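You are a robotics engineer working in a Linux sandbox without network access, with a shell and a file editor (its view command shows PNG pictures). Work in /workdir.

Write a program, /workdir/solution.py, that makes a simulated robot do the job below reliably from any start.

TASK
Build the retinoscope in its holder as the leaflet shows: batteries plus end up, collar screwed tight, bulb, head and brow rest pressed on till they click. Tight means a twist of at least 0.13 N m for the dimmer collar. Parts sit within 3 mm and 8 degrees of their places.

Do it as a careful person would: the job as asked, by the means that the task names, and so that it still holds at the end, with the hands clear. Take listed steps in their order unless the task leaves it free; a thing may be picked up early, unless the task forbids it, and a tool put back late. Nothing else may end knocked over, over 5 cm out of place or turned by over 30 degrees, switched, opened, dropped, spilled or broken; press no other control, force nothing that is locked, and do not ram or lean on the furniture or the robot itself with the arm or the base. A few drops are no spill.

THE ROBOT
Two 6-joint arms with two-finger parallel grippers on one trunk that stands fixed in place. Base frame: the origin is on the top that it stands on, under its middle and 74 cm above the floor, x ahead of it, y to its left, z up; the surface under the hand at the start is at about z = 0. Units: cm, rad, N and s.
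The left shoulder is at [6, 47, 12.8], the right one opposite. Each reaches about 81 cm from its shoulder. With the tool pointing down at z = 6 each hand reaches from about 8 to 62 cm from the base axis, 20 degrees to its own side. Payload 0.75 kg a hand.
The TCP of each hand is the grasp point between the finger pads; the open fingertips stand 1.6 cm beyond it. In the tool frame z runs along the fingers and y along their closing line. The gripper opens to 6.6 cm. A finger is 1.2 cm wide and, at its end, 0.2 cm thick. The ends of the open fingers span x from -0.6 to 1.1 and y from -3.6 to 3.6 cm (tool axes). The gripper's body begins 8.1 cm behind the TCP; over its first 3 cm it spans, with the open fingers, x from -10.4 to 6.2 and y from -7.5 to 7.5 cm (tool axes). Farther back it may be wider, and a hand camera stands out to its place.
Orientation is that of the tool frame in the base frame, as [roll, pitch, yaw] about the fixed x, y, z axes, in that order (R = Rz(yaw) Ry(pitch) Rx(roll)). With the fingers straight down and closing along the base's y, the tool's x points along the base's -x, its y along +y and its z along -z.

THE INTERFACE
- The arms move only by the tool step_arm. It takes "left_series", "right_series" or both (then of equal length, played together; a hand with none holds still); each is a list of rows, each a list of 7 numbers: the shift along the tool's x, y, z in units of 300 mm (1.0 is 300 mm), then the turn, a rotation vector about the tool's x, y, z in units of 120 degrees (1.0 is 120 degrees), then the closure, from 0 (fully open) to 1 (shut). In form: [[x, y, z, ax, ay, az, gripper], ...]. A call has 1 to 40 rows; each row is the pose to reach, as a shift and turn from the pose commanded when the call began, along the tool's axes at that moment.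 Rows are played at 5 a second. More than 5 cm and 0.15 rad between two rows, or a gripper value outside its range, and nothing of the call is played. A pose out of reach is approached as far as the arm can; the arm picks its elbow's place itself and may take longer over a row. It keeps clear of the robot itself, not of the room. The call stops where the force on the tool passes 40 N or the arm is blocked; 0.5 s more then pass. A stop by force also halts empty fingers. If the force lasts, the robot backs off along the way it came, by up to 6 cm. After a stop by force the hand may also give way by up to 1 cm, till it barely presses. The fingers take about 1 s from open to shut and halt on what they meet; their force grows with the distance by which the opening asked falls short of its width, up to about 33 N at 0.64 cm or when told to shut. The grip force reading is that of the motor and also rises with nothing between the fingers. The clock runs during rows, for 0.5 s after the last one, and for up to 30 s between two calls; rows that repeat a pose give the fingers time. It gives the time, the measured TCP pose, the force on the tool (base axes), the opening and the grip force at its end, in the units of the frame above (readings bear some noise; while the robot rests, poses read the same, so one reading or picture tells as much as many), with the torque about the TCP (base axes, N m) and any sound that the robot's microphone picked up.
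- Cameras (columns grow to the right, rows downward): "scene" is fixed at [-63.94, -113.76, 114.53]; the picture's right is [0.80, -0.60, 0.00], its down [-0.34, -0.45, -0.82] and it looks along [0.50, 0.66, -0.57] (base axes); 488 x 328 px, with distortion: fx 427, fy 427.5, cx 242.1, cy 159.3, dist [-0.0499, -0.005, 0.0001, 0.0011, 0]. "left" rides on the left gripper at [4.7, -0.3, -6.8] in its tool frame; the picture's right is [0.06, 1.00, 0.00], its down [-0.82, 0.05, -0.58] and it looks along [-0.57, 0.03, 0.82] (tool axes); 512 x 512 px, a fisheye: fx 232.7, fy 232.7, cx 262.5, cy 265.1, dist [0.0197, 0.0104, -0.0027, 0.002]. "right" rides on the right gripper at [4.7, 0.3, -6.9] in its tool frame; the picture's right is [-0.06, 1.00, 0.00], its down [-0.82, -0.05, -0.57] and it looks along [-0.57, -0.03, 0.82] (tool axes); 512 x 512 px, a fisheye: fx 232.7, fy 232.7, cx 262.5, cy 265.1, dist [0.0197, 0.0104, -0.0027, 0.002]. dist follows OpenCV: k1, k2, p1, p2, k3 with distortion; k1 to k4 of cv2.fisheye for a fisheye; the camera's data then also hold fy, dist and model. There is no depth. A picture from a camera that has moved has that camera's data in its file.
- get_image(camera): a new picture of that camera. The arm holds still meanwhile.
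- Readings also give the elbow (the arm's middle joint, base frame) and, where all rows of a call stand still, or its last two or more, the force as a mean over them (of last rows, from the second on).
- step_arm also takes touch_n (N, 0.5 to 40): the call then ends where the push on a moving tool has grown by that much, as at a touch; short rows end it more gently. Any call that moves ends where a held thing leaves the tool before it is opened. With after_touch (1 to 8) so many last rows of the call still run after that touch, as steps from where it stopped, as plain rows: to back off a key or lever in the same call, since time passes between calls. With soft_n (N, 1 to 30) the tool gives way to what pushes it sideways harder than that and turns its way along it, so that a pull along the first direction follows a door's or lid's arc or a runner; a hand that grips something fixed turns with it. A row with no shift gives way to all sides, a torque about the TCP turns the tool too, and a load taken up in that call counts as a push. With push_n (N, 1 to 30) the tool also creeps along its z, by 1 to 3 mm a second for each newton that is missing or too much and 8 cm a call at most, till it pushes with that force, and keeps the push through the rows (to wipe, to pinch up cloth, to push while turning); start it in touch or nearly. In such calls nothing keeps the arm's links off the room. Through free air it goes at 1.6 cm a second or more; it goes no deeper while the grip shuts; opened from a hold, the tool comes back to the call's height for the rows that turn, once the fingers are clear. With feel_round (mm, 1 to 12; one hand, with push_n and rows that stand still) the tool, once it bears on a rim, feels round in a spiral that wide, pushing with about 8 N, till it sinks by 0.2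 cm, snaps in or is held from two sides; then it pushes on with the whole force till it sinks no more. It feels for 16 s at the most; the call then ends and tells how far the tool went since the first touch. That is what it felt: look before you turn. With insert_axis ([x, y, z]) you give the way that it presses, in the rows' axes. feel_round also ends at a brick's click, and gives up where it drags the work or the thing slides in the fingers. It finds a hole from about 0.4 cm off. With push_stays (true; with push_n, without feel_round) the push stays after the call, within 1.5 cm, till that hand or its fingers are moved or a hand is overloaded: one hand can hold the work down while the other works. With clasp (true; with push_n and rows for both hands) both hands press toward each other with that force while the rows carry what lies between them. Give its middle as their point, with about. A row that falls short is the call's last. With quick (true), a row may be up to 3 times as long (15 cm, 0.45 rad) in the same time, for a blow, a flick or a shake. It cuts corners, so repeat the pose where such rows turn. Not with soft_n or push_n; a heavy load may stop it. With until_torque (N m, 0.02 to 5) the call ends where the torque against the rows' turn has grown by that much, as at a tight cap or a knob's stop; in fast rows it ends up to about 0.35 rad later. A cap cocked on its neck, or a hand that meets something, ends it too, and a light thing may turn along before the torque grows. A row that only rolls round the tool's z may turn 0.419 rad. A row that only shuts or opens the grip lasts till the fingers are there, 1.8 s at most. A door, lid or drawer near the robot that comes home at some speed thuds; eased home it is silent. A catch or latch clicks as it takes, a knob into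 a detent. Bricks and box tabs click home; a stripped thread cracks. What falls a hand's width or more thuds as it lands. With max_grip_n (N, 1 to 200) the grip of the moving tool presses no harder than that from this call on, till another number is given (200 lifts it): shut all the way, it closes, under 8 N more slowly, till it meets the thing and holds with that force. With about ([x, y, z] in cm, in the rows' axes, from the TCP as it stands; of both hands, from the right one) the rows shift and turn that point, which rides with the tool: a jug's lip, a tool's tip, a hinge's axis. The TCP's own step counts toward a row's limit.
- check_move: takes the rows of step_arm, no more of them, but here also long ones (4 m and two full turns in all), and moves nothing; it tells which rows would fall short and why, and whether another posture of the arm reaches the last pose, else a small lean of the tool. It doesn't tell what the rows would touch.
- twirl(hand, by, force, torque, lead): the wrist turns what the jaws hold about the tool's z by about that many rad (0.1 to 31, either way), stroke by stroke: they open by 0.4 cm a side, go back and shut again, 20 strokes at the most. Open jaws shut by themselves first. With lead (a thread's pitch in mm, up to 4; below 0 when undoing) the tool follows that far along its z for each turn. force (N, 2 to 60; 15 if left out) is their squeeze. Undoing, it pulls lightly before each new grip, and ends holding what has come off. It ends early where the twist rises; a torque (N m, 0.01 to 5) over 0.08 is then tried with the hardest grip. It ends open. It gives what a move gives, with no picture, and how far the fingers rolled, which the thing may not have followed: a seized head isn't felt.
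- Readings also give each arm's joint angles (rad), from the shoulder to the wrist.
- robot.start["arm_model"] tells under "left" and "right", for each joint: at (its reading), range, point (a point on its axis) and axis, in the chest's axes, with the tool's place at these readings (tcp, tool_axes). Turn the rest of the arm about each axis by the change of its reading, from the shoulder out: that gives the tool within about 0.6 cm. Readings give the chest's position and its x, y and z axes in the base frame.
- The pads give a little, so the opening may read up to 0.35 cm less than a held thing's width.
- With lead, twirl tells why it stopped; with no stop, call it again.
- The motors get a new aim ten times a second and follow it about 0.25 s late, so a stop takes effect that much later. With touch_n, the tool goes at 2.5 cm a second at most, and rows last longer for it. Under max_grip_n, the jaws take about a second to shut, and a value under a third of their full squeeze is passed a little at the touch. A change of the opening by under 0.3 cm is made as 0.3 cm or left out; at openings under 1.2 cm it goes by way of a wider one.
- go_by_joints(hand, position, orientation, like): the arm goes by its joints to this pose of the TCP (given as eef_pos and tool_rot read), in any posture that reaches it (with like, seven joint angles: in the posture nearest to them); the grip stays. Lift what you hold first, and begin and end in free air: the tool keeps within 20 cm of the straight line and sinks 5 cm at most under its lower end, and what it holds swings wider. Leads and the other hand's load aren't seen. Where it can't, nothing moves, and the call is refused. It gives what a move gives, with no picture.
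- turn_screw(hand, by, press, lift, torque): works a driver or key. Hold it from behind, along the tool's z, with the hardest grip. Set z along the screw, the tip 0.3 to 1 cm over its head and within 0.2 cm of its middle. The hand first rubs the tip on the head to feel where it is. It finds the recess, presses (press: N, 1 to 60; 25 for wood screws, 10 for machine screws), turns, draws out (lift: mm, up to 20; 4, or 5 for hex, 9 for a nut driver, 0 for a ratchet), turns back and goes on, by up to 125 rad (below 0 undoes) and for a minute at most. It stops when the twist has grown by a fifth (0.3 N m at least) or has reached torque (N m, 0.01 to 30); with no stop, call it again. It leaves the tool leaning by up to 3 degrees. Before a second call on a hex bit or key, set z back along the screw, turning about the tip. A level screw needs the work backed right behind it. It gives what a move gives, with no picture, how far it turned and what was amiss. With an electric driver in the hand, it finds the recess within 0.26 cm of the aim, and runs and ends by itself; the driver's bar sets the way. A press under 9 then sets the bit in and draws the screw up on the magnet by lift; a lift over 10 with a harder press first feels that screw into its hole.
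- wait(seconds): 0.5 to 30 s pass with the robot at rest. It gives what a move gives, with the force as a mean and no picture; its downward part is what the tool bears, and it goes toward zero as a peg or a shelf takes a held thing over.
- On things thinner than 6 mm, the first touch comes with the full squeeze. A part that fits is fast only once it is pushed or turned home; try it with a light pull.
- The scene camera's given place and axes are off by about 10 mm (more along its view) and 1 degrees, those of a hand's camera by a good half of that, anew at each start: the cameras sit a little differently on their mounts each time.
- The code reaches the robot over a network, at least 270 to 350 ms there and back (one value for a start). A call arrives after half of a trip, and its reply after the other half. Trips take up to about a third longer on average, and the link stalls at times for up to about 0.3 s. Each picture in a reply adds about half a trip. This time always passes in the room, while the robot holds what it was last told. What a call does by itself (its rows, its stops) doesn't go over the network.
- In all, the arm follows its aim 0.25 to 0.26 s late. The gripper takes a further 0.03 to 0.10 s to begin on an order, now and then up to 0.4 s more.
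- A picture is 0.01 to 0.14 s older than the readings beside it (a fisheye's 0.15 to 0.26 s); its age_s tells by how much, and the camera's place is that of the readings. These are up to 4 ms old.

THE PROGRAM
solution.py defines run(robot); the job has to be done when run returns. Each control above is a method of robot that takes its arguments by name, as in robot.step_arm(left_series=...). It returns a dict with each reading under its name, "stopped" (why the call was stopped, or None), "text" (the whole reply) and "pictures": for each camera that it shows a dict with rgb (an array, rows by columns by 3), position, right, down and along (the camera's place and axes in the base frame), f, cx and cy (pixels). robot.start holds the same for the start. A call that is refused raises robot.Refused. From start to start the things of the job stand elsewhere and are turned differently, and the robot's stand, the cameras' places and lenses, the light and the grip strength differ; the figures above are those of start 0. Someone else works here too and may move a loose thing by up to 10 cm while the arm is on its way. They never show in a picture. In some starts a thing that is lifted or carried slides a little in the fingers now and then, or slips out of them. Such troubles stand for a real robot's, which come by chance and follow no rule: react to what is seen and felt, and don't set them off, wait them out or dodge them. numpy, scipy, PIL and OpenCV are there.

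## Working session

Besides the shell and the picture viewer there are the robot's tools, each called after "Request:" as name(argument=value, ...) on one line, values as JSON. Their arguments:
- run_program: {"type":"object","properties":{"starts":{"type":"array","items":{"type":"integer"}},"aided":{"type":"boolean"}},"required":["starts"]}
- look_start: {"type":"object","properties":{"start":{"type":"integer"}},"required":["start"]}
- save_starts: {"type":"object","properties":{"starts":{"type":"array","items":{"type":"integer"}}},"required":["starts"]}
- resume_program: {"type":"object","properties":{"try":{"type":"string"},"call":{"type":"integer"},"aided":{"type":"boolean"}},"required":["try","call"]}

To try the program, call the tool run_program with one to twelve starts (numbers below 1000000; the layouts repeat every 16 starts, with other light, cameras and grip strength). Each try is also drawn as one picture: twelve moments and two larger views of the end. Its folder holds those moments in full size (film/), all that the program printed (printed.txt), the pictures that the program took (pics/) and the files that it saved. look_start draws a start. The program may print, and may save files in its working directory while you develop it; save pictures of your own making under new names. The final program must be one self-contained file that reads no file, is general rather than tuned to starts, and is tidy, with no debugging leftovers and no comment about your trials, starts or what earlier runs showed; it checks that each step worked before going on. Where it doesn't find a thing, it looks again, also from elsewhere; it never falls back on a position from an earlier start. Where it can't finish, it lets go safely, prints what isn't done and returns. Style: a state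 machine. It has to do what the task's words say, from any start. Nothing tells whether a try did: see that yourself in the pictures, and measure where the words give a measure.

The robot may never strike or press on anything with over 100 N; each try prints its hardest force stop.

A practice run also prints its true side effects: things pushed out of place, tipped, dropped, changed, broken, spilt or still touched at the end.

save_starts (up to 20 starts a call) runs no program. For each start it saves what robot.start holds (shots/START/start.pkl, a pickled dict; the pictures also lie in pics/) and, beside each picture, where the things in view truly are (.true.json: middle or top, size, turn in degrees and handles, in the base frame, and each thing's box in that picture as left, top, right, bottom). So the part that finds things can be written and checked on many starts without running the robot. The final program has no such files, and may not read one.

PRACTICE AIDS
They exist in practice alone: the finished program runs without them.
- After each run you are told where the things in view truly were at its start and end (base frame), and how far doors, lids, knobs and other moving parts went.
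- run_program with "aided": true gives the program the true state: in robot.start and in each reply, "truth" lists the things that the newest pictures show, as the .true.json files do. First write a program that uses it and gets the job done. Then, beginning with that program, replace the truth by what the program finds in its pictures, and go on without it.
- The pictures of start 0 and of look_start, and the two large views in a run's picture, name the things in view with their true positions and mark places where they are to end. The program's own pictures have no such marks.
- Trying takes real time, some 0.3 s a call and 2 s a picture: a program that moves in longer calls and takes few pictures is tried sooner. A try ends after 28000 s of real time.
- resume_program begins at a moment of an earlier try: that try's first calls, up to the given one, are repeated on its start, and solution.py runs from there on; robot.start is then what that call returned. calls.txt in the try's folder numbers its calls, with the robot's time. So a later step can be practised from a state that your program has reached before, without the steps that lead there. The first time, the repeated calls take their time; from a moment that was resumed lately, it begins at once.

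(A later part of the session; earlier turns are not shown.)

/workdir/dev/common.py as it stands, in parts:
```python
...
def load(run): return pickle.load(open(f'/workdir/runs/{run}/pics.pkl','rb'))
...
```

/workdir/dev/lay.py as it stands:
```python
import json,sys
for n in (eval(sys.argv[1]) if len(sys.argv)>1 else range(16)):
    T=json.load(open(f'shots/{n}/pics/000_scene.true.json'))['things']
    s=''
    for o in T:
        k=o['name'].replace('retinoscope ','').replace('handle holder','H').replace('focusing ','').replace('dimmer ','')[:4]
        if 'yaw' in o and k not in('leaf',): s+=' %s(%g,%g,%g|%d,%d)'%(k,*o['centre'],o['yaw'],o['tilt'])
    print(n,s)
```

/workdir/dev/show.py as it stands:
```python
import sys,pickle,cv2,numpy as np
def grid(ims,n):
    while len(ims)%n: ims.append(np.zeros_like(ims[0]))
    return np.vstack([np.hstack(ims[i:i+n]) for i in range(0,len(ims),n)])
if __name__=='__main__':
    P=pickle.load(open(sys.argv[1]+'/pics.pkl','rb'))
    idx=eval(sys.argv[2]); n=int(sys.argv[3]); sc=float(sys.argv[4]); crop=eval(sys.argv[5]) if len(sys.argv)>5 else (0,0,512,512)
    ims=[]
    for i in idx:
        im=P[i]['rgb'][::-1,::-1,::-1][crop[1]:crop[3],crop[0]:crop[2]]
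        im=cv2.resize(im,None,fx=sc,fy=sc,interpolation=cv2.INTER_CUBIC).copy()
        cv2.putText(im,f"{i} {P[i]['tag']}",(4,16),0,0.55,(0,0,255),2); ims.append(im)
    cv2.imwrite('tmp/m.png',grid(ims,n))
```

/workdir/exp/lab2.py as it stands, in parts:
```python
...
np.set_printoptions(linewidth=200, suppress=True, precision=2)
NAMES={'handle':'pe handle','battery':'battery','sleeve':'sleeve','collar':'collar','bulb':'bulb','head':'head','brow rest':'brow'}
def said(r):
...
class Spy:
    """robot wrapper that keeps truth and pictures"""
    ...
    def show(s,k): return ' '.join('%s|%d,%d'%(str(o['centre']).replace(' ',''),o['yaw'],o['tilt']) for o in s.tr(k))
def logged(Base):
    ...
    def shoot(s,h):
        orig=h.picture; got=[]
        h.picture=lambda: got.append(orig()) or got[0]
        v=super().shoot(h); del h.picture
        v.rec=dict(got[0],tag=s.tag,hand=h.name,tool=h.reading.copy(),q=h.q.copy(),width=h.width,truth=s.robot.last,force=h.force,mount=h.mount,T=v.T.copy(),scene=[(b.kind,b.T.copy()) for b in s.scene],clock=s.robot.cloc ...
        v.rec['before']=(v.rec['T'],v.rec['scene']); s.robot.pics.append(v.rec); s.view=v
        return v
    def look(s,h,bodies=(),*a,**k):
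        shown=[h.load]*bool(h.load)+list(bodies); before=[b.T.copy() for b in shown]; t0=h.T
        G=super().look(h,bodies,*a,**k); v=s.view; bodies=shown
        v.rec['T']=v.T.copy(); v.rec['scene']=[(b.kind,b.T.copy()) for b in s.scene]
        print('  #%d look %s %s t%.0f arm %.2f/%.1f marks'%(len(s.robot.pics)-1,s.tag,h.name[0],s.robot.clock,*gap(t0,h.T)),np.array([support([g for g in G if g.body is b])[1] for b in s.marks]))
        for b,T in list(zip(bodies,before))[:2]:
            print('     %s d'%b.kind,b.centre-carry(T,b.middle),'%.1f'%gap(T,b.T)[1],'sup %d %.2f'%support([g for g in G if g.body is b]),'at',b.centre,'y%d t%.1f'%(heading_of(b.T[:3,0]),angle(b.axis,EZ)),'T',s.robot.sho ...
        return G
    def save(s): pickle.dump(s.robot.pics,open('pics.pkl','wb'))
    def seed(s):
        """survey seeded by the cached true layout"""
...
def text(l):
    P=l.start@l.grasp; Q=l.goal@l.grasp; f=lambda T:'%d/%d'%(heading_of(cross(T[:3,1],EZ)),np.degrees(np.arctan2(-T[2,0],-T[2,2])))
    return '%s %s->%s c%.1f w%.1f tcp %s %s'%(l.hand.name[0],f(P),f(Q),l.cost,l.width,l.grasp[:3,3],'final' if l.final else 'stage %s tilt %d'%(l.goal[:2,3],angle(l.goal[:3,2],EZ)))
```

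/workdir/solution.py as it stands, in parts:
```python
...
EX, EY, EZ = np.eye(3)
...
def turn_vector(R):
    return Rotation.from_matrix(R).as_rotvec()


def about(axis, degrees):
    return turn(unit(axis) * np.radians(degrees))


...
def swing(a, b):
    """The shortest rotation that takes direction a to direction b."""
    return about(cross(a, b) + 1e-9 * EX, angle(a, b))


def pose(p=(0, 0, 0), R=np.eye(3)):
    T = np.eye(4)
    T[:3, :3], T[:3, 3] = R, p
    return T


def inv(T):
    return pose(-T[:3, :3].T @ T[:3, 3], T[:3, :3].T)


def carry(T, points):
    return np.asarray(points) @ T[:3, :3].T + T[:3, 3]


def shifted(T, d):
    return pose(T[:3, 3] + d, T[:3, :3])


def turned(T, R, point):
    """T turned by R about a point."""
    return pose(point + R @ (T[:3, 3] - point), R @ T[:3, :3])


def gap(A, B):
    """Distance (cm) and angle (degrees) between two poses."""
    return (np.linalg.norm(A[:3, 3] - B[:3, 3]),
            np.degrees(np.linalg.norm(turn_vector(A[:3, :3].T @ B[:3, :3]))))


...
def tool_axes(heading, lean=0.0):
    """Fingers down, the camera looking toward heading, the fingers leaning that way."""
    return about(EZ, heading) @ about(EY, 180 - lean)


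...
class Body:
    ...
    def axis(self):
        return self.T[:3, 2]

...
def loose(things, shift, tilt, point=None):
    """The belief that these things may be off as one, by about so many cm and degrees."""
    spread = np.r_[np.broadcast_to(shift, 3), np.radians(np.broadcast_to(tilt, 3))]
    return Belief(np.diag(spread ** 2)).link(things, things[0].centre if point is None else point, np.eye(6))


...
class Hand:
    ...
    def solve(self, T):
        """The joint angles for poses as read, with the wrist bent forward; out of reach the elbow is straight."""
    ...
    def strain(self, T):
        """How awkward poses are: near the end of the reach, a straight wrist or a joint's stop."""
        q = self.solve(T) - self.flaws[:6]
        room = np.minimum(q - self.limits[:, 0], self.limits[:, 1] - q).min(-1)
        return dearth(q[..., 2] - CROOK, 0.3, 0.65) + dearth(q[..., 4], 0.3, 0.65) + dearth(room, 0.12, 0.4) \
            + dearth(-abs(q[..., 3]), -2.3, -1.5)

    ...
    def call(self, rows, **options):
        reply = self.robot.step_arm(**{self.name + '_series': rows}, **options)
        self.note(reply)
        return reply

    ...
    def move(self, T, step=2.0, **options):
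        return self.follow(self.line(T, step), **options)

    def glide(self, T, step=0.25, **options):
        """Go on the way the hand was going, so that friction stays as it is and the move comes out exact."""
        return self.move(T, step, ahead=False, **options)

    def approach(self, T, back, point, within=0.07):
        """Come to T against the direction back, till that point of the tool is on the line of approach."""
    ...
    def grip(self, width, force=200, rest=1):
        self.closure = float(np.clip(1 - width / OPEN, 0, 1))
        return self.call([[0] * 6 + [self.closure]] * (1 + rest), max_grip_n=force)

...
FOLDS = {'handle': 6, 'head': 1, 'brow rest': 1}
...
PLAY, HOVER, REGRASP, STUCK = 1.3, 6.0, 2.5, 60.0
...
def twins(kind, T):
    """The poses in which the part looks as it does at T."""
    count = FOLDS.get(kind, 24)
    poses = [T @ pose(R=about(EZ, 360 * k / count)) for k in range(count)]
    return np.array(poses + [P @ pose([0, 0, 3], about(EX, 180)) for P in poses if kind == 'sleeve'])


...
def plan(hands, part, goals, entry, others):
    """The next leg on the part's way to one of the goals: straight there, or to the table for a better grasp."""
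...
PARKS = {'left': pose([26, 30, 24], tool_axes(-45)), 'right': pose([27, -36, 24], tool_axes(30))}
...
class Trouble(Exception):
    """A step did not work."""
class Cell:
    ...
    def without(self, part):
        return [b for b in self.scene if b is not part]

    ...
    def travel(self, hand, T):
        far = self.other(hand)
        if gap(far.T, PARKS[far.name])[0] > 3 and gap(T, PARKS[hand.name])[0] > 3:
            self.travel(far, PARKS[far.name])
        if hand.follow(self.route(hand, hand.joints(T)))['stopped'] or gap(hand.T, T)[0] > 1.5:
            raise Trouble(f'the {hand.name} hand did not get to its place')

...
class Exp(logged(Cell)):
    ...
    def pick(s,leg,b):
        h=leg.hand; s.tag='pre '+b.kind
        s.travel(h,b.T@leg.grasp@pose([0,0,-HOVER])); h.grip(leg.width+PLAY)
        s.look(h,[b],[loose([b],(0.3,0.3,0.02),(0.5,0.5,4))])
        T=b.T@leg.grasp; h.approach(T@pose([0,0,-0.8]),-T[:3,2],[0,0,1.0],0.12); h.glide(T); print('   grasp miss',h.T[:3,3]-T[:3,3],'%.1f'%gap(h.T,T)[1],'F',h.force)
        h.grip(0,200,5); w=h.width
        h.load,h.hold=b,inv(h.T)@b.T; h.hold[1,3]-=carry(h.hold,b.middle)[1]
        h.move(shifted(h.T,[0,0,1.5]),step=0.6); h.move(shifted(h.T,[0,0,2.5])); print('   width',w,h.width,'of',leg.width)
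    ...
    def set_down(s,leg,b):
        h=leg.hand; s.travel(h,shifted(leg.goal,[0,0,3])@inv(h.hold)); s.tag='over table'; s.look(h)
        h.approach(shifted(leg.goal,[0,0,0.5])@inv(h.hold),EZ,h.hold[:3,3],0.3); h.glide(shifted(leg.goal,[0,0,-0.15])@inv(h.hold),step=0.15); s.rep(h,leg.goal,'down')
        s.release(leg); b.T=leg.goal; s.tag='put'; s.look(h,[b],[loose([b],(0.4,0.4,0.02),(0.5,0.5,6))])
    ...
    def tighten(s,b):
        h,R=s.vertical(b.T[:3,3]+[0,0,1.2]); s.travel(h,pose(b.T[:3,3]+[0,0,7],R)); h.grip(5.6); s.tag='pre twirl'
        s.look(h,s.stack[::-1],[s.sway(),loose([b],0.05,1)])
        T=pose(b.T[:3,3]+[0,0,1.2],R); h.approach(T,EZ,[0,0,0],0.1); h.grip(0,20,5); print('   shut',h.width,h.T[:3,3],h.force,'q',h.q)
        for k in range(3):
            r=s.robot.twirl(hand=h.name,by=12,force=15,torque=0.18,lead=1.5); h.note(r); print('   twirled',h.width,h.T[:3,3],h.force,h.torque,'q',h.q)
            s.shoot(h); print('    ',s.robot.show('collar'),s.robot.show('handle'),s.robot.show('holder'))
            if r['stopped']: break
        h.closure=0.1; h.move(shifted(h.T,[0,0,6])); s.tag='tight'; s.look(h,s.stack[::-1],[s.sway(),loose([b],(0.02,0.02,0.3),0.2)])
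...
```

```bash
cd /workdir; ls -la --time-style=full-iso runs/019_start4 runs/019_start3 | cut -c24-; cat dev/view.py dev/common.py; python3 - <<'E'
import pickle
P=pickle.load(open('runs/019_start4/pics.pkl','rb'))
last=None
for i,p in enumerate(P):
    h=[o for o in (p['truth'] or []) if 'head' in o['name']]
    if h and h[0]['centre']!=last: last=h[0]['centre']; print(i,p['tag'],p['hand'],p['clock'],h[0])
E
python3 dev/lay.py | cut -c1-250
```

```text
nt     4096 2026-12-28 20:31:38.107600265 +0000 .
nt     4096 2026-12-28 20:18:28.211562503 +0000 ..
nt     5625 1970-01-01 00:00:00.000000000 +0000 calls.txt
nt     4096 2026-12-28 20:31:38.083600264 +0000 film
nt  1484494 1970-01-01 00:00:00.000000000 +0000 film.png
nt     4096 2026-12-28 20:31:08.677289907 +0000 pics
nt 29332992 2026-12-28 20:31:12.127599023 +0000 pics.pkl
nt    13874 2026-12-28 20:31:12.127599023 +0000 printed.txt
nt    63820 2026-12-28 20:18:27.267958021 +0000 solution.py



nt     4096 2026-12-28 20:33:50.635606600 +0000 .
nt     4096 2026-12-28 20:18:28.211562503 +0000 ..
nt     6112 1970-01-01 00:00:00.000000000 +0000 calls.txt
nt     4096 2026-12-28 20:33:50.607606599 +0000 film
nt  1488909 1970-01-01 00:00:00.000000000 +0000 film.png
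nt     4096 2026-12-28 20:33:05.151873528 +0000 pics
nt 32508858 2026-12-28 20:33:13.083604805 +0000 pics.pkl
nt    19358 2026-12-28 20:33:13.087604805 +0000 printed.txt
nt    63820 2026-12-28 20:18:28.214974702 +0000 solution.py
"""view.py RUN idx [half] [size] [ncols] [before]: pictures with the believed scene drawn in"""
from common import *
exec(source('abc'))
P=load(sys.argv[1]); idx=eval(sys.argv[2]); a=sys.argv[3:]+['']*5; half=int(a[0] or 150); size=int(a[1] or 400); n=int(a[2] or 4); ims=[]
for i in idx:
    p=P[i]; v=View(p); T,scene=p['before'] if a[3]=='b' else (p['T'],p['scene']); v.T=T; c=eval(a[4] or '(258,215)')
    im=overlay(v,[],c,half,size)
    if a[3]!='n': wire(im,v,[Body(k,T) for k,T in scene if k not in('mast','leaflet','board') and v.faces(Body(k,T))],c,half,size)
    cv2.putText(im,f"{i} {p['tag']}",(4,14),0,0.5,(0,0,255),1,cv2.LINE_AA); ims.append(im)
cv2.imwrite('tmp/m.png',grid(ims,min(n,len(ims))))
import glob,pickle,sys,time,os
sys.path.insert(0,'/workdir/dev')
from show import grid
def source(parts='abc'):
    return ''.join(open(f).read() for f in sorted(glob.glob('/workdir/src/*.py')) if os.path.basename(f)[0] in parts)
def load(run): return pickle.load(open(f'/workdir/runs/{run}/pics.pkl','rb'))
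def tru(p,name,k=0): return [o for o in p['truth'] if name in o['name']][k]
def overlay(view,groups,centre=None,half=256,size=512,rgb=None,found=False):
    import numpy as np,cv2
    c=np.array([255.5,255.5]) if centre is None else np.array(centre); s=size/(2*half)
    M=np.array([[-s,0,s*c[0]+size/2],[0,-s,s*c[1]+size/2]])
    im=cv2.warpAffine(np.clip(view.rgb,0,255).astype(np.uint8)[:,:,::-1].copy(),M,(size,size),flags=cv2.INTER_CUBIC)
    for g in groups:
        if g.view is view:
            X=g.points@g.body.T[:3,:3].T+g.body.T[:3,3]
            for i,p in enumerate(view.project(X)):
                q=M@np.r_[p,1]; t=1 if g.trust is None else g.trust[i]
                cv2.circle(im,(int(q[0]*16),int(q[1]*16)),20,(0,255,0) if t>0.3 else (0,0,255),-1,cv2.LINE_AA,4)
    return im
def wire(im,view,bodies,centre=None,half=256,size=512,col=(0,255,255)):
    import numpy as np,cv2
    c=np.array([255.5,255.5]) if centre is None else np.array(centre); s=size/(2*half)
    M=np.array([[-s,0,s*c[0]+size/2],[0,-s,s*c[1]+size/2]])
    for b in bodies:
        eye=(view.T[:3,3]-b.T[:3,3])@b.T[:3,:3]
        for so in b.solids:
            for p in view.project(so.points[so.outline(eye)]@b.T[:3,:3].T+b.T[:3,3]):
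                q=M@np.r_[p,1]; cv2.circle(im,(int(q[0]*16),int(q[1]*16)),12,col,-1,cv2.LINE_AA,4)
    return im
0 survey left 7.5 {'name': 'retinoscope head', 'centre': [13.5, -15.9, 4.3], 'size': [3.0, 2.5, 6.8], 'yaw': -180.0, 'tilt': 1, 'foot_top_z': [0.9, 7.8]}
8 above handle right 72.5 {'name': 'retinoscope head', 'centre': [13.5, -15.9, 4.4], 'size': [3.0, 2.5, 6.8], 'yaw': 180.0, 'tilt': 2, 'foot_top_z': [0.9, 7.8]}
16 above battery right 237.8 {'name': 'retinoscope head', 'centre': [13.6, -15.8, 4.4], 'size': [3.0, 2.5, 6.8], 'yaw': 180.0, 'tilt': 2, 'foot_top_z': [0.9, 7.9]}
20 above collar right 309.4 {'name': 'retinoscope head', 'centre': [13.6, -15.7, 4.4], 'size': [3.0, 2.5, 6.8], 'yaw': 180.0, 'tilt': 4, 'foot_top_z': [0.9, 8.0]}
29 above bulb left 628.2 {'name': 'retinoscope head', 'centre': [13.1, -13.6, 2.4], 'size': [3.0, 2.5, 6.8], 'yaw': -150.0, 'tilt': 98, 'foot_top_z': [0.6, 4.1]}
34 above sleeve left 721.0 {'name': 'retinoscope head', 'centre': [13.0, -13.7, 2.4], 'size': [3.0, 2.5, 6.8], 'yaw': -149.0, 'tilt': 98, 'foot_top_z': [0.6, 4.1]}
0  H(18.4,5.3,1.7|9,0) hand(23.5,-0.1,2.7|-25,88) batt(14.2,-14.7,3.3|-90,0) batt(19.8,-15.7,3.3|-172,0) slee(1.9,-12.9,1.3|97,90) coll(19.7,-23.9,2.3|-102,0) bulb(18.4,-19.3,1.4|88,90) head(9.6,-13,2|-168,92) brow(7.1,-18.2,1.5|14,90) boar(14.2,-14.
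1  H(16.7,8.8,1.7|31,0) hand(6.1,-19,6.2|-113,0) batt(21.1,-23.6,3.3|159,0) batt(8.4,-27.4,1.3|178,90) slee(17.7,-16.5,2.3|-172,0) coll(5.2,-24.7,1.9|96,15) bulb(10.7,-12.6,1.4|-96,90) head(5.5,-12.9,2|66,90) brow(12.7,-19.4,1.5|-133,90) boar(14.6,-1
2  H(20.8,8.4,1.7|75,0) hand(19.8,-10.2,6.2|-93,0) batt(7.7,-15.1,3.3|25,0) batt(13.3,-21.9,3.3|-53,0) slee(14,-12.2,2.3|133,0) coll(19.5,-16.2,2.3|-93,0) bulb(7.8,-9.6,2.5|-93,0) head(19.6,-24.4,2|108,92) brow(6.7,-23.5,1.5|-1,90)
3  H(15.2,1.3,1.7|-160,0) hand(18.5,-13,6.2|-90,0) batt(5.6,-19.3,3.3|145,0) batt(12.6,-25.1,3.3|-50,0) slee(12.5,-19.1,2.3|90,0) coll(18.5,-19,2.3|-90,0) bulb(10.6,-15.7,1.4|-134,90) head(18.6,-25,4.2|-90,0) brow(6.6,-24.6,1.8|-90,0) boar(12.5,-19.1
4  H(17.7,6.6,1.7|-44,0) hand(20.2,-8.7,6.2|-90,0) batt(0.5,-22.2,1.3|-89,90) batt(14.8,-23.6,3.3|79,0) slee(14.2,-8.7,2.3|-90,0) coll(20.2,-14.7,2.3|-90,0) bulb(8.2,-8.7,2.5|-90,0) head(13.5,-15.9,4.3|-180,1) brow(5.3,-15,1.5|-114,90) boar(14.2,-14.
5  H(19,6.8,1.7|119,0) hand(20.2,-8.7,6.2|-90,0) batt(14.2,-14.7,3.3|-90,0) batt(7.5,-13.9,3.3|73,0) slee(14.2,-8.7,2.3|-90,0) coll(20.2,-14.7,2.3|-90,0) bulb(9.4,-9.8,1.4|105,90) head(3.8,-21.9,1.8|-48,102) brow(14.5,-21.3,1.7|13,0) boar(14.2,-14.7,
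6  H(21.4,11.2,1.7|-103,0) hand(30.1,-6.8,1.6|84,90) batt(11.3,-14.2,3.3|-177,0) batt(14.2,-20.7,3.3|-50,0) slee(14.2,-8.7,2.3|-90,0) coll(20.2,-14.7,2.3|-90,0) bulb(5.3,-11.9,1.4|48,90) head(20.2,-20.7,4.2|-90,0) brow(8.2,-20.2,1.8|-90,0) boar(14.2,
7  H(21.5,7.9,1.7|23,0) hand(20.6,-0.3,2.5|-177,80) batt(7.1,-15.8,3.3|16,0) batt(15.2,-21.5,3.3|-51,0) slee(2.9,-21.2,1.3|-83,90) coll(21.3,-15.6,2.3|-91,0) bulb(14.5,-11.2,1.4|44,90) head(21.2,-21.6,4.2|-91,0) brow(12.8,-15.6,1.5|-73,90) boar(15.3,
8  H(21.6,6.7,1.7|-109,0) hand(28.8,-0.5,1.6|156,90) batt(4.8,-23.4,3.3|-180,0) batt(12.1,-28.3,1.3|-180,90) slee(11.3,-8,2.3|-11,0) coll(16.2,-10.9,2.3|87,0) bulb(5.9,-15.1,1.4|-23,90) head(17.9,-20.7,2|165,92) brow(9.5,-16.2,1.5|72,90)
9  H(20.1,12.7,1.7|51,0) hand(20.2,-8.7,6.2|-90,0) batt(14.2,-14.7,3.3|-90,0) batt(7.1,-13.2,3.3|-113,0) slee(14.2,-8.7,2.3|-90,0) coll(3.8,-20.8,2|-176,20) bulb(8.2,-8.7,2.5|-90,0) head(10.6,-19.8,2|-177,92) brow(20.1,-25.8,0.9|-1,180) boar(14.2,-14
10  H(20.8,4,1.7|-95,0) hand(19.6,-8.6,6.2|-90,0) batt(5.6,-12.2,3.3|159,0) batt(13.6,-20.6,3.3|-50,0) slee(13.6,-8.6,2.3|-90,0) coll(19.6,-14.6,2.3|-90,0) head(19.6,-20.6,4.2|-90,0) brow(5.4,-23.2,1.5|-163,90)
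11  H(21.7,9.3,1.7|-60,0) hand(21.4,-7.9,6.2|-92,0) batt(19.8,-13.1,3.3|-98,0) batt(1.7,-20.2,1.3|89,90) slee(15.4,-7.8,2.3|-92,0) coll(8.8,-12.6,2.3|66,0) bulb(14.6,-15.9,1.4|81,90) head(21.1,-19.9,4.2|-92,0) brow(12.7,-23.6,1.4|31,109) boar(15.3,-1
12  H(15.7,-2.5,1.7|42,0) hand(7.5,-23.2,6.2|37,0) batt(12.9,-23.6,3.3|-86,0) batt(10.3,-30.3,3.3|-167,0) slee(12.5,-17.6,2.3|-86,0) coll(18.9,-23.1,2.3|-86,0) bulb(16.2,-19,1.5|-141,97) head(19.3,-29.1,4.2|-86,0) brow(5.5,-31.2,1.5|-90,90)
13  H(19.2,5.6,1.7|48,0) hand(20.2,-8.7,6.2|-90,0) batt(14.2,-14.7,3.3|-90,0) batt(9.3,-11.3,3.3|27,0) slee(14.2,-8.7,2.3|-90,0) coll(20.2,-14.7,2.3|-90,0) bulb(10.5,-24,1.4|82,90) head(3.1,-23.3,1.2|13,90) brow(8.2,-16.9,1.5|176,90) boar(14.2,-14.7,
14  H(21.9,7.7,1.7|95,0) hand(19.9,-7.8,6.2|-88,0) batt(14.1,-14,3.3|-88,0) batt(9.3,-10.8,3.3|138,0) slee(13.9,-8,2.3|-88,0) coll(21.5,-13.3,2.3|-92,0) bulb(-0.4,-15.2,0.6|165,90) head(20.3,-19.8,4.2|-88,0) brow(8.3,-19.7,1.8|-88,0)
15  H(18.7,10.5,1.7|132,0) hand(20.5,-8.5,6.2|-93,0) batt(14.2,-14.2,3.3|-93,0) batt(5.3,-12.9,3.3|-146,0) slee(20.5,-22.8,2.3|98,0) coll(20.1,-16.6,2.3|-93,0) bulb(16.2,-23.9,1.4|-13,90) head(10.9,-19.9,2|164,90) brow(4.9,-21.5,1.5|16,90)
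```

```bash
cd /workdir
cat > exp/e16.py <<'E'
HOME={'handle':(1.2,2.2,2.2),'battery':(9.8,2.2,2.2),'collar':(11.3,0.7,0.7),'bulb':(13.1,1.0,1.0),'sleeve':(12.5,1.6,3.8),'head':(14.05,1.45,2.3),'brow rest':(20.25,0.6,0.6)}
class Exp(logged(Cell)):
    def rep(s,h,goal,tag=''):
        b=h.load; print('  ',tag,'off',b.T[:3,3]-goal[:3,3],'rot',np.degrees(turn_vector(b.T[:3,:3]@goal[:3,:3].T)),'F',h.force,'M',h.torque,'w',h.width)
    def pick(s,leg,b):
        h=leg.hand; s.tag='pre '+b.kind
        s.travel(h,b.T@leg.grasp@pose([0,0,-HOVER])); h.grip(leg.width+PLAY)
        s.look(h,[b],[loose([b],(0.3,0.3,0.02),(0.5,0.5,4))])
        T=b.T@leg.grasp; h.approach(T@pose([0,0,-0.8]),-T[:3,2],[0,0,1.0],0.12); h.glide(T); print('   grasp miss',h.T[:3,3]-T[:3,3],'%.1f'%gap(h.T,T)[1],'F',h.force)
        h.grip(0,200,5); w=h.width
        h.load,h.hold=b,inv(h.T)@b.T; h.hold[1,3]-=carry(h.hold,b.middle)[1]
        h.move(shifted(h.T,[0,0,1.5]),step=0.6); h.move(shifted(h.T,[0,0,2.5])); print('   width',w,h.width,'of',leg.width)
        if abs(h.width-leg.width)>0.5: raise Trouble('no grip')
    def sway(s): return loose(s.stack,(0.02,0.02,0.01),(0.6,0.6,1),s.stack[0].T[:3,3])
    def upright(s):
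        for p in s.stack: p.T=pose(np.r_[s.holder.T[:2,3],p.T[2,3]],swing(p.axis,EZ*np.sign(p.axis[2]))@p.T[:3,:3])
    def aimed(s,b,goal):
        if s.stack:
            hd=s.stack[0]; goal=pose(hd.T[:3,3]+hd.axis*(goal[2,3]-1.2),goal[:3,:3])
        return goal if b.kind in FOLDS else pose(goal[:3,3],swing(b.axis,EZ)@b.T[:3,:3])
    def push(s,h,n=3,**kw):
        return h.call([[0]*6+[h.closure]]*n,insert_axis=(-h.T[2,:3]).tolist(),**kw)
    def check(s,h,b,tag,doubt=0.15):
        s.upright(); s.tag=tag+' '+b.kind; return s.look(h,[b]*(h.load is None)+s.stack[::-1],[loose([b],doubt,2.5)]*(h.load is None)+([s.sway()] if s.stack else []))
    def insert(s,leg,b,entry,clear):
        h=leg.hand; s.travel(h,shifted(leg.goal,[0,0,clear+2.0])@inv(h.hold))
        for attempt in range(3):
            s.check(h,b,'above'); goal=s.aimed(b,leg.goal)
            T=shifted(goal,[0,0,clear+0.45])@inv(h.hold); h.approach(T,EZ,h.hold[:3,3]); s.rep(h,goal,'over')
            if clear>entry: h.glide(shifted(goal,[0,0,entry+0.45])@inv(h.hold),0.3)
            h.glide(shifted(goal,[0,0,entry-0.45])@inv(h.hold),0.15); s.rep(h,goal,'down')
            s.push(h,push_n=6,feel_round=4); s.rep(h,goal,'felt'); s.check(h,b,'in')
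            if b.T[2,3]<goal[2,3]+max(entry-1.0,entry*0.55): return goal
            h.move(shifted(h.T,[0,0,2+clear-entry]),step=0.7)
        raise Trouble('not in')
    def release(s,leg):
        h=leg.hand; h.load=None; h.grip(leg.width+PLAY,200,3); h.move(shifted(h.T,[0,0,1.5]),step=0.7); h.move(shifted(h.T,[0,0,3.5]))
    def set_down(s,leg,b):
        h=leg.hand; s.travel(h,shifted(leg.goal,[0,0,3])@inv(h.hold)); s.tag='over table'; s.look(h)
        h.approach(shifted(leg.goal,[0,0,0.5])@inv(h.hold),EZ,h.hold[:3,3],0.3); h.glide(shifted(leg.goal,[0,0,-0.15])@inv(h.hold),step=0.15); s.rep(h,leg.goal,'down')
        s.release(leg); b.T=leg.goal; s.tag='put'; s.look(h,[b],[loose([b],(0.4,0.4,0.02),(0.5,0.5,6))])
    def roll(s,h,by,step,**kw):
        n=int(abs(by)/step+0.999); return h.call([[0,0,0,0,0,by*min(k+1,n)/n/np.radians(120),h.closure] for k in range(n+2)],**kw)
    def tighten(s,b):
        point=b.T[:3,3]+[0,0,1.2]
        c,i,a=min((h.strain(pose(point,tool_axes(a)))+abs(h.solve(pose(point,tool_axes(a)))[5]+1.5),i,a) for i,h in enumerate(s.hands) for a in range(0,360,10))
        h,R=s.hands[i],tool_axes(a); s.travel(h,pose(b.T[:3,3]+[0,0,7],R)); h.grip(5.2); s.tag='pre twirl'; s.upright()
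        s.look(h,s.stack[::-1],[s.sway()])
        T=pose(b.T[:3,3]+[0,0,1.2],R); h.approach(T,EZ,[0,0,0],0.1)
        def st(t): print('   ',t,'w',h.width,h.T[:3,3],'F',h.force,'M',h.torque,'q6 %.3f'%h.q[5])
        def tr(): s.shoot(h); print('      T',s.robot.show('collar'),s.robot.show('handle'),s.robot.show('holder'))
        for k in range(9):
            h.grip(0,8,5); st('shut'); r=s.roll(h,3.0,0.15,until_torque=0.07); st('rolled'); tr()
            if r['stopped']:
                h.grip(0,200,5); st('hard')
                for j in range(25):
                    s.roll(h,0.02,0.02); print('        q6 %.3f M %.3f'%(h.q[5],h.torque[2]),end='')
                    if abs(h.torque[2])>0.25: break
                print(); tr()
                if j<24: break
            h.grip(5.2,200,3); s.roll(h,-1.5-h.q[5],0.4); st('back')
        h.grip(5.2,200,3); st('open'); h.move(shifted(h.T,[0,0,6])); s.tag='tight'; s.upright(); s.look(h,s.stack[::-1],[s.sway(),loose([b],(0.02,0.02,0.3),0.2)])
    def job(s):
        s.seed(); odd=abs(s.holder.T[0,3]-15.2)<0.3
        for kind in ('handle','battery','battery','collar','bulb','sleeve','head','brow rest'):
            b=[b for b in s.loose if b.kind==kind][0]; z,entry,clear=HOME[kind]
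            while True:
                goal=s.holder.T@pose([0,0,z],about(EZ,40*(odd and kind=='head')))
                if kind=='brow rest': goal=pose(goal[:3,3],s.stack[-1].T[:3,:3])
                leg=plan(s.hands,b,twins(kind,goal),clear,s.without(b)); print('==',kind,text(leg))
                s.pick(leg,b)
                if leg.final: break
                s.set_down(leg,b)
            goal=s.insert(leg,b,entry,clear); h=leg.hand
            if kind in('bulb','head','brow rest'):
                for f in (12,18,24,30):
                    r=s.push(h,10,push_n=f); s.rep(h,goal,'push %d'%f)
                    if 'heard' in r['text'].split('truth')[0]: print({k:v for k,v in r.items() if k not in('text','truth') and 'left' not in k and 'right' not in k}); break
                s.check(h,b,'pressed'); h.move(shifted(h.T,[0,0,0.1])); s.rep(h,goal,'eased')
                if kind=='head' and odd:
                    for j in range(4):
                        h.move(turned(h.T,about(EZ,-5),b.T[:3,3]),0.5); s.rep(h,goal,'turn'); s.shoot(h); print('      T',s.robot.show('head'),s.robot.show('collar'),s.robot.show('sleeve'),s.robot.show('holder'))
                        if abs(h.torque[2])>0.25: break
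                    goal=pose(goal[:3,3],b.T[:3,:3])
            s.release(leg)
            if kind=='battery': b.T=pose(goal[:3,3]*[1,1,0]+[0,0,1.7+5*sum(p.kind==kind for p in s.stack)]); s.shoot(h); print('   ',s.robot.show(kind)); s.loose.remove(b); s.stack.append(b); continue
            b.T=goal; s.check(h,b,'left',(0.1,0.1,0.2) if kind!='handle' else (0.02,0.02,0.02)); s.loose.remove(b); s.stack.append(b)
            if kind=='collar': s.tighten(b)
        s.travel(h,PARKS[h.name])
def run(robot):
    s=Exp(Spy(robot))
    try: s.job()
    except Exception as e:
        import traceback; print('TROUBLE',traceback.format_exc()[-700:])
    finally:
        s.save(); print(' '*3000)
E
cat src/*.py exp/lab2.py exp/e16.py > solution.py; python3 -c "import solution"; rm -f runs/01[0-8]*/pics/*; df -h /workdir | tail -1
```

```text
/dev/vda        252G  2.2G   79G   3% /
```

Request:
run_program(starts=[3,6,14,2], aided=true)

```text
start 3: the program ran to its end; ended at 869 s after 372 calls; force stops 0; side effects: none; picture: runs/020_start3/film.png
truly, at the start (base frame, cm): handle holder middle [15.2, 1.3, 1.7], turned -160.0 degrees; retinoscope handle middle [18.5, -13.0, 6.2], turned -90.0 degrees; battery middle [5.6, -19.3, 3.3], turned 145.0 degrees; battery middle [12.6, -25.1, 3.3], turned -50.0 degrees; focusing sleeve middle [12.5, -19.1, 2.3], turned 90.0 degrees; dimmer collar middle [18.5, -19.0, 2.3], turned -90.0 degrees; retinoscope bulb middle [10.6, -15.7, 1.4], turned -134.0 degrees; retinoscope head middle [18.6, -25.0, 4.2], turned -90.0 degrees; brow rest middle [6.6, -24.6, 1.8], turned -90.0 degrees; retinoscope leaflet middle [54.1, -5.3, 13.3], turned -86.0 degrees; retinoscope board middle [12.5, -19.1, 1.4],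 turned -90.0 degrees
truly, at the end (base frame, cm): handle holder middle [15.2, 1.3, 1.7], turned -160.0 degrees; retinoscope handle middle [15.2, 1.3, 6.6], turned 140.0 degrees; focusing sleeve middle [15.1, 1.3, 14.0], turned 108.0 degrees; dimmer collar middle [15.2, 1.3, 12.6], turned 102.0 degrees; retinoscope head middle [15.2, 1.3, 17.6], turned 58.0 degrees; brow rest middle [15.2, 1.3, 21.3], turned 58.0 degrees; orange t-shirt middle [30.2, 43.7, 2.8], its own corners (two of the hem, then the upper outer ends) [[23.9, 45.5, 0.2], [26.7, 36.8, 0.2], [29.8, 34.1, 0.1], [25.8, 51.9, 0.1]], the middle of its top edge [40.1, 41.6, 0.2], 20% lying open; retinoscope board middle [12.5, -19.3, 1.4], turned -89.0 degrees; retinoscope leaflet middle [54.1, -5.3, 13.3], turned -86.0 degrees

start 6: the program ran to its end; ended at 300 s after 115 calls; force stops 0; side effects: scope cell1 is still touched; picture: runs/020_start6/film.png
truly, at the start (base frame, cm): handle holder middle [21.4, 11.2, 1.7], turned -103.0 degrees; retinoscope handle middle [30.1, -6.8, 1.6], turned 84.0 degrees; battery middle [11.3, -14.2, 3.3], turned -177.0 degrees; battery middle [14.2, -20.7, 3.3], turned -50.0 degrees; focusing sleeve middle [14.2, -8.7, 2.3], turned -90.0 degrees; dimmer collar middle [20.2, -14.7, 2.3], turned -90.0 degrees; retinoscope bulb middle [5.3, -11.9, 1.4], turned 48.0 degrees; retinoscope head middle [20.2, -20.7, 4.2], turned -90.0 degrees; brow rest middle [8.2, -20.2, 1.8], turned -90.0 degrees; retinoscope leaflet middle [52.3, 6.7, 13.3], turned -105.0 degrees; retinoscope board middle [14.2, -14.7, 1.4], turned -90.0 degrees
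truly, at the end (base frame, cm): handle holder middle [21.4, 11.2, 1.7], turned -103.0 degrees; retinoscope handle middle [21.4, 11.2, 6.6], turned 3.0 degrees; battery middle [20.3, 10.5, 16.7], turned -45.0 degrees; battery middle [14.2, -20.7, 3.3], turned -50.0 degrees; focusing sleeve middle [14.2, -8.7, 2.3], turned -90.0 degrees; dimmer collar middle [20.2, -14.7, 2.3], turned -90.0 degrees; retinoscope bulb middle [5.3, -11.9, 1.4], turned 48.0 degrees; retinoscope head middle [20.2, -20.7, 4.2], turned -90.0 degrees; brow rest middle [8.2, -20.2, 1.8], turned -90.0 degrees; retinoscope board middle [14.2, -14.7, 1.4], turned -90.0 degrees; retinoscope leaflet middle [52.3, 6.7, 13.3], turned -105.0 degrees; orange t-shirt middle [30.2, 48.7, 2.8], its own corners (two of the hem, then the upper outer ends) [[23.9, 50.5, 0.2], [26.8, 41.8, 0.2], [29.8, 39.1, 0.1], [25.8, 56.9, 0.1]], the middle of its top edge [40.2, 46.6, 0.2], 20% lying open

start 14: the program ran to its end; ended at 182 s after 87 calls; force stops 0; side effects: scope cell2 is still touched; picture: runs/020_start14/film.png
truly, at the start (base frame, cm): handle holder middle [21.9, 7.7, 1.7], turned 95.0 degrees; retinoscope handle middle [19.9, -7.8, 6.2], turned -88.0 degrees; battery middle [14.1, -14.0, 3.3], turned -88.0 degrees; battery middle [9.3, -10.8, 3.3], turned 138.0 degrees; focusing sleeve middle [13.9, -8.0, 2.3], turned -88.0 degrees; dimmer collar middle [21.5, -13.3, 2.3], turned -92.0 degrees; retinoscope bulb middle [-0.4, -15.2, 0.6], turned 165.0 degrees; retinoscope head middle [20.3, -19.8, 4.2], turned -88.0 degrees; brow rest middle [8.3, -19.7, 1.8], turned -88.0 degrees; orange t-shirt middle [30.2, 48.7, 2.8], its own corners (two of the hem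, then the upper outer ends) [[23.9, 50.5, 0.2], [26.7, 41.8, 0.2], [29.8, 39.1, 0.1], [25.8, 56.9, 0.1]], the middle of its top edge [40.1, 46.6, 0.2], 20% lying open
truly, at the end (base frame, cm): handle holder middle [21.9, 7.7, 1.7], turned 95.0 degrees; retinoscope handle middle [21.9, 7.7, 6.6], turned -26.0 degrees; battery middle [7.5, -13.2, 3.3], turned 136.0 degrees; focusing sleeve middle [13.9, -8.1, 2.3], turned -88.0 degrees; dimmer collar middle [21.5, -13.3, 2.3], turned -92.0 degrees; retinoscope bulb middle [-0.4, -15.2, 0.6], turned 165.0 degrees; retinoscope head middle [20.3, -19.9, 4.2], turned -88.0 degrees; brow rest middle [8.3, -19.8, 1.8], turned -88.0 degrees; retinoscope board middle [14.1, -14.1, 1.4], turned -88.0 degrees

start 2: the program ran to its end; ended at 129 s after 61 calls; force stops 0; side effects: none; picture: runs/020_start2/film.png
truly, at the start (base frame, cm): handle holder middle [20.8, 8.4, 1.7], turned 75.0 degrees; retinoscope handle middle [19.8, -10.2, 6.2], turned -93.0 degrees; battery middle [7.7, -15.1, 3.3], turned 25.0 degrees; battery middle [13.3, -21.9, 3.3], turned -53.0 degrees; focusing sleeve middle [14.0, -12.2, 2.3], turned 133.0 degrees; dimmer collar middle [19.5, -16.2, 2.3], turned -93.0 degrees; retinoscope bulb middle [7.8, -9.6, 2.5], turned -93.0 degrees; retinoscope head middle [19.6, -24.4, 2.0], turned 108.0 degrees; brow rest middle [6.7, -23.5, 1.5], turned -1.0 degrees; orange t-shirt middle [30.2, 48.7, 2.8], its own corners (two of the hem, then the upper outer ends) [[23.9, 50.5, 0.2], [26.7, 41.8, 0.2], [29.8, 39.1, 0.1], [25.8, 56.9, 0.1]], the middle of its top edge [40.1, 46.6, 0.2], 20% lying open
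truly, at the end (base frame, cm): handle holder middle [20.8, 8.4, 1.7], turned 75.0 degrees; retinoscope handle middle [20.8, 8.4, 6.6], turned 16.0 degrees; battery middle [7.7, -15.1, 3.3], turned 25.0 degrees; battery middle [13.3, -21.9, 3.3], turned -53.0 degrees; focusing sleeve middle [14.0, -12.2, 2.3], turned 133.0 degrees; dimmer collar middle [19.5, -16.2, 2.3], turned -93.0 degrees; retinoscope bulb middle [7.8, -9.6, 2.5], turned -93.0 degrees; retinoscope head middle [19.6, -24.4, 2.0], turned 108.0 degrees; brow rest middle [6.7, -23.5, 1.5], turned -1.0 degrees; retinoscope board middle [13.6, -15.9, 1.4], turned -93.0 degrees; orange t-shirt middle [30.2, 48.7, 2.8], its own corners (two of the hem, then the upper outer ends) [[23.9, 50.5, 0.2], [26.7, 41.8, 0.2], [29.8, 39.1, 0.1], [25.8, 56.9, 0.1]], the middle of its top edge [40.1, 46.6, 0.2], 20% lying open; retinoscope leaflet middle [55.3, 1.8, 13.3], turned -90.0 degrees
```

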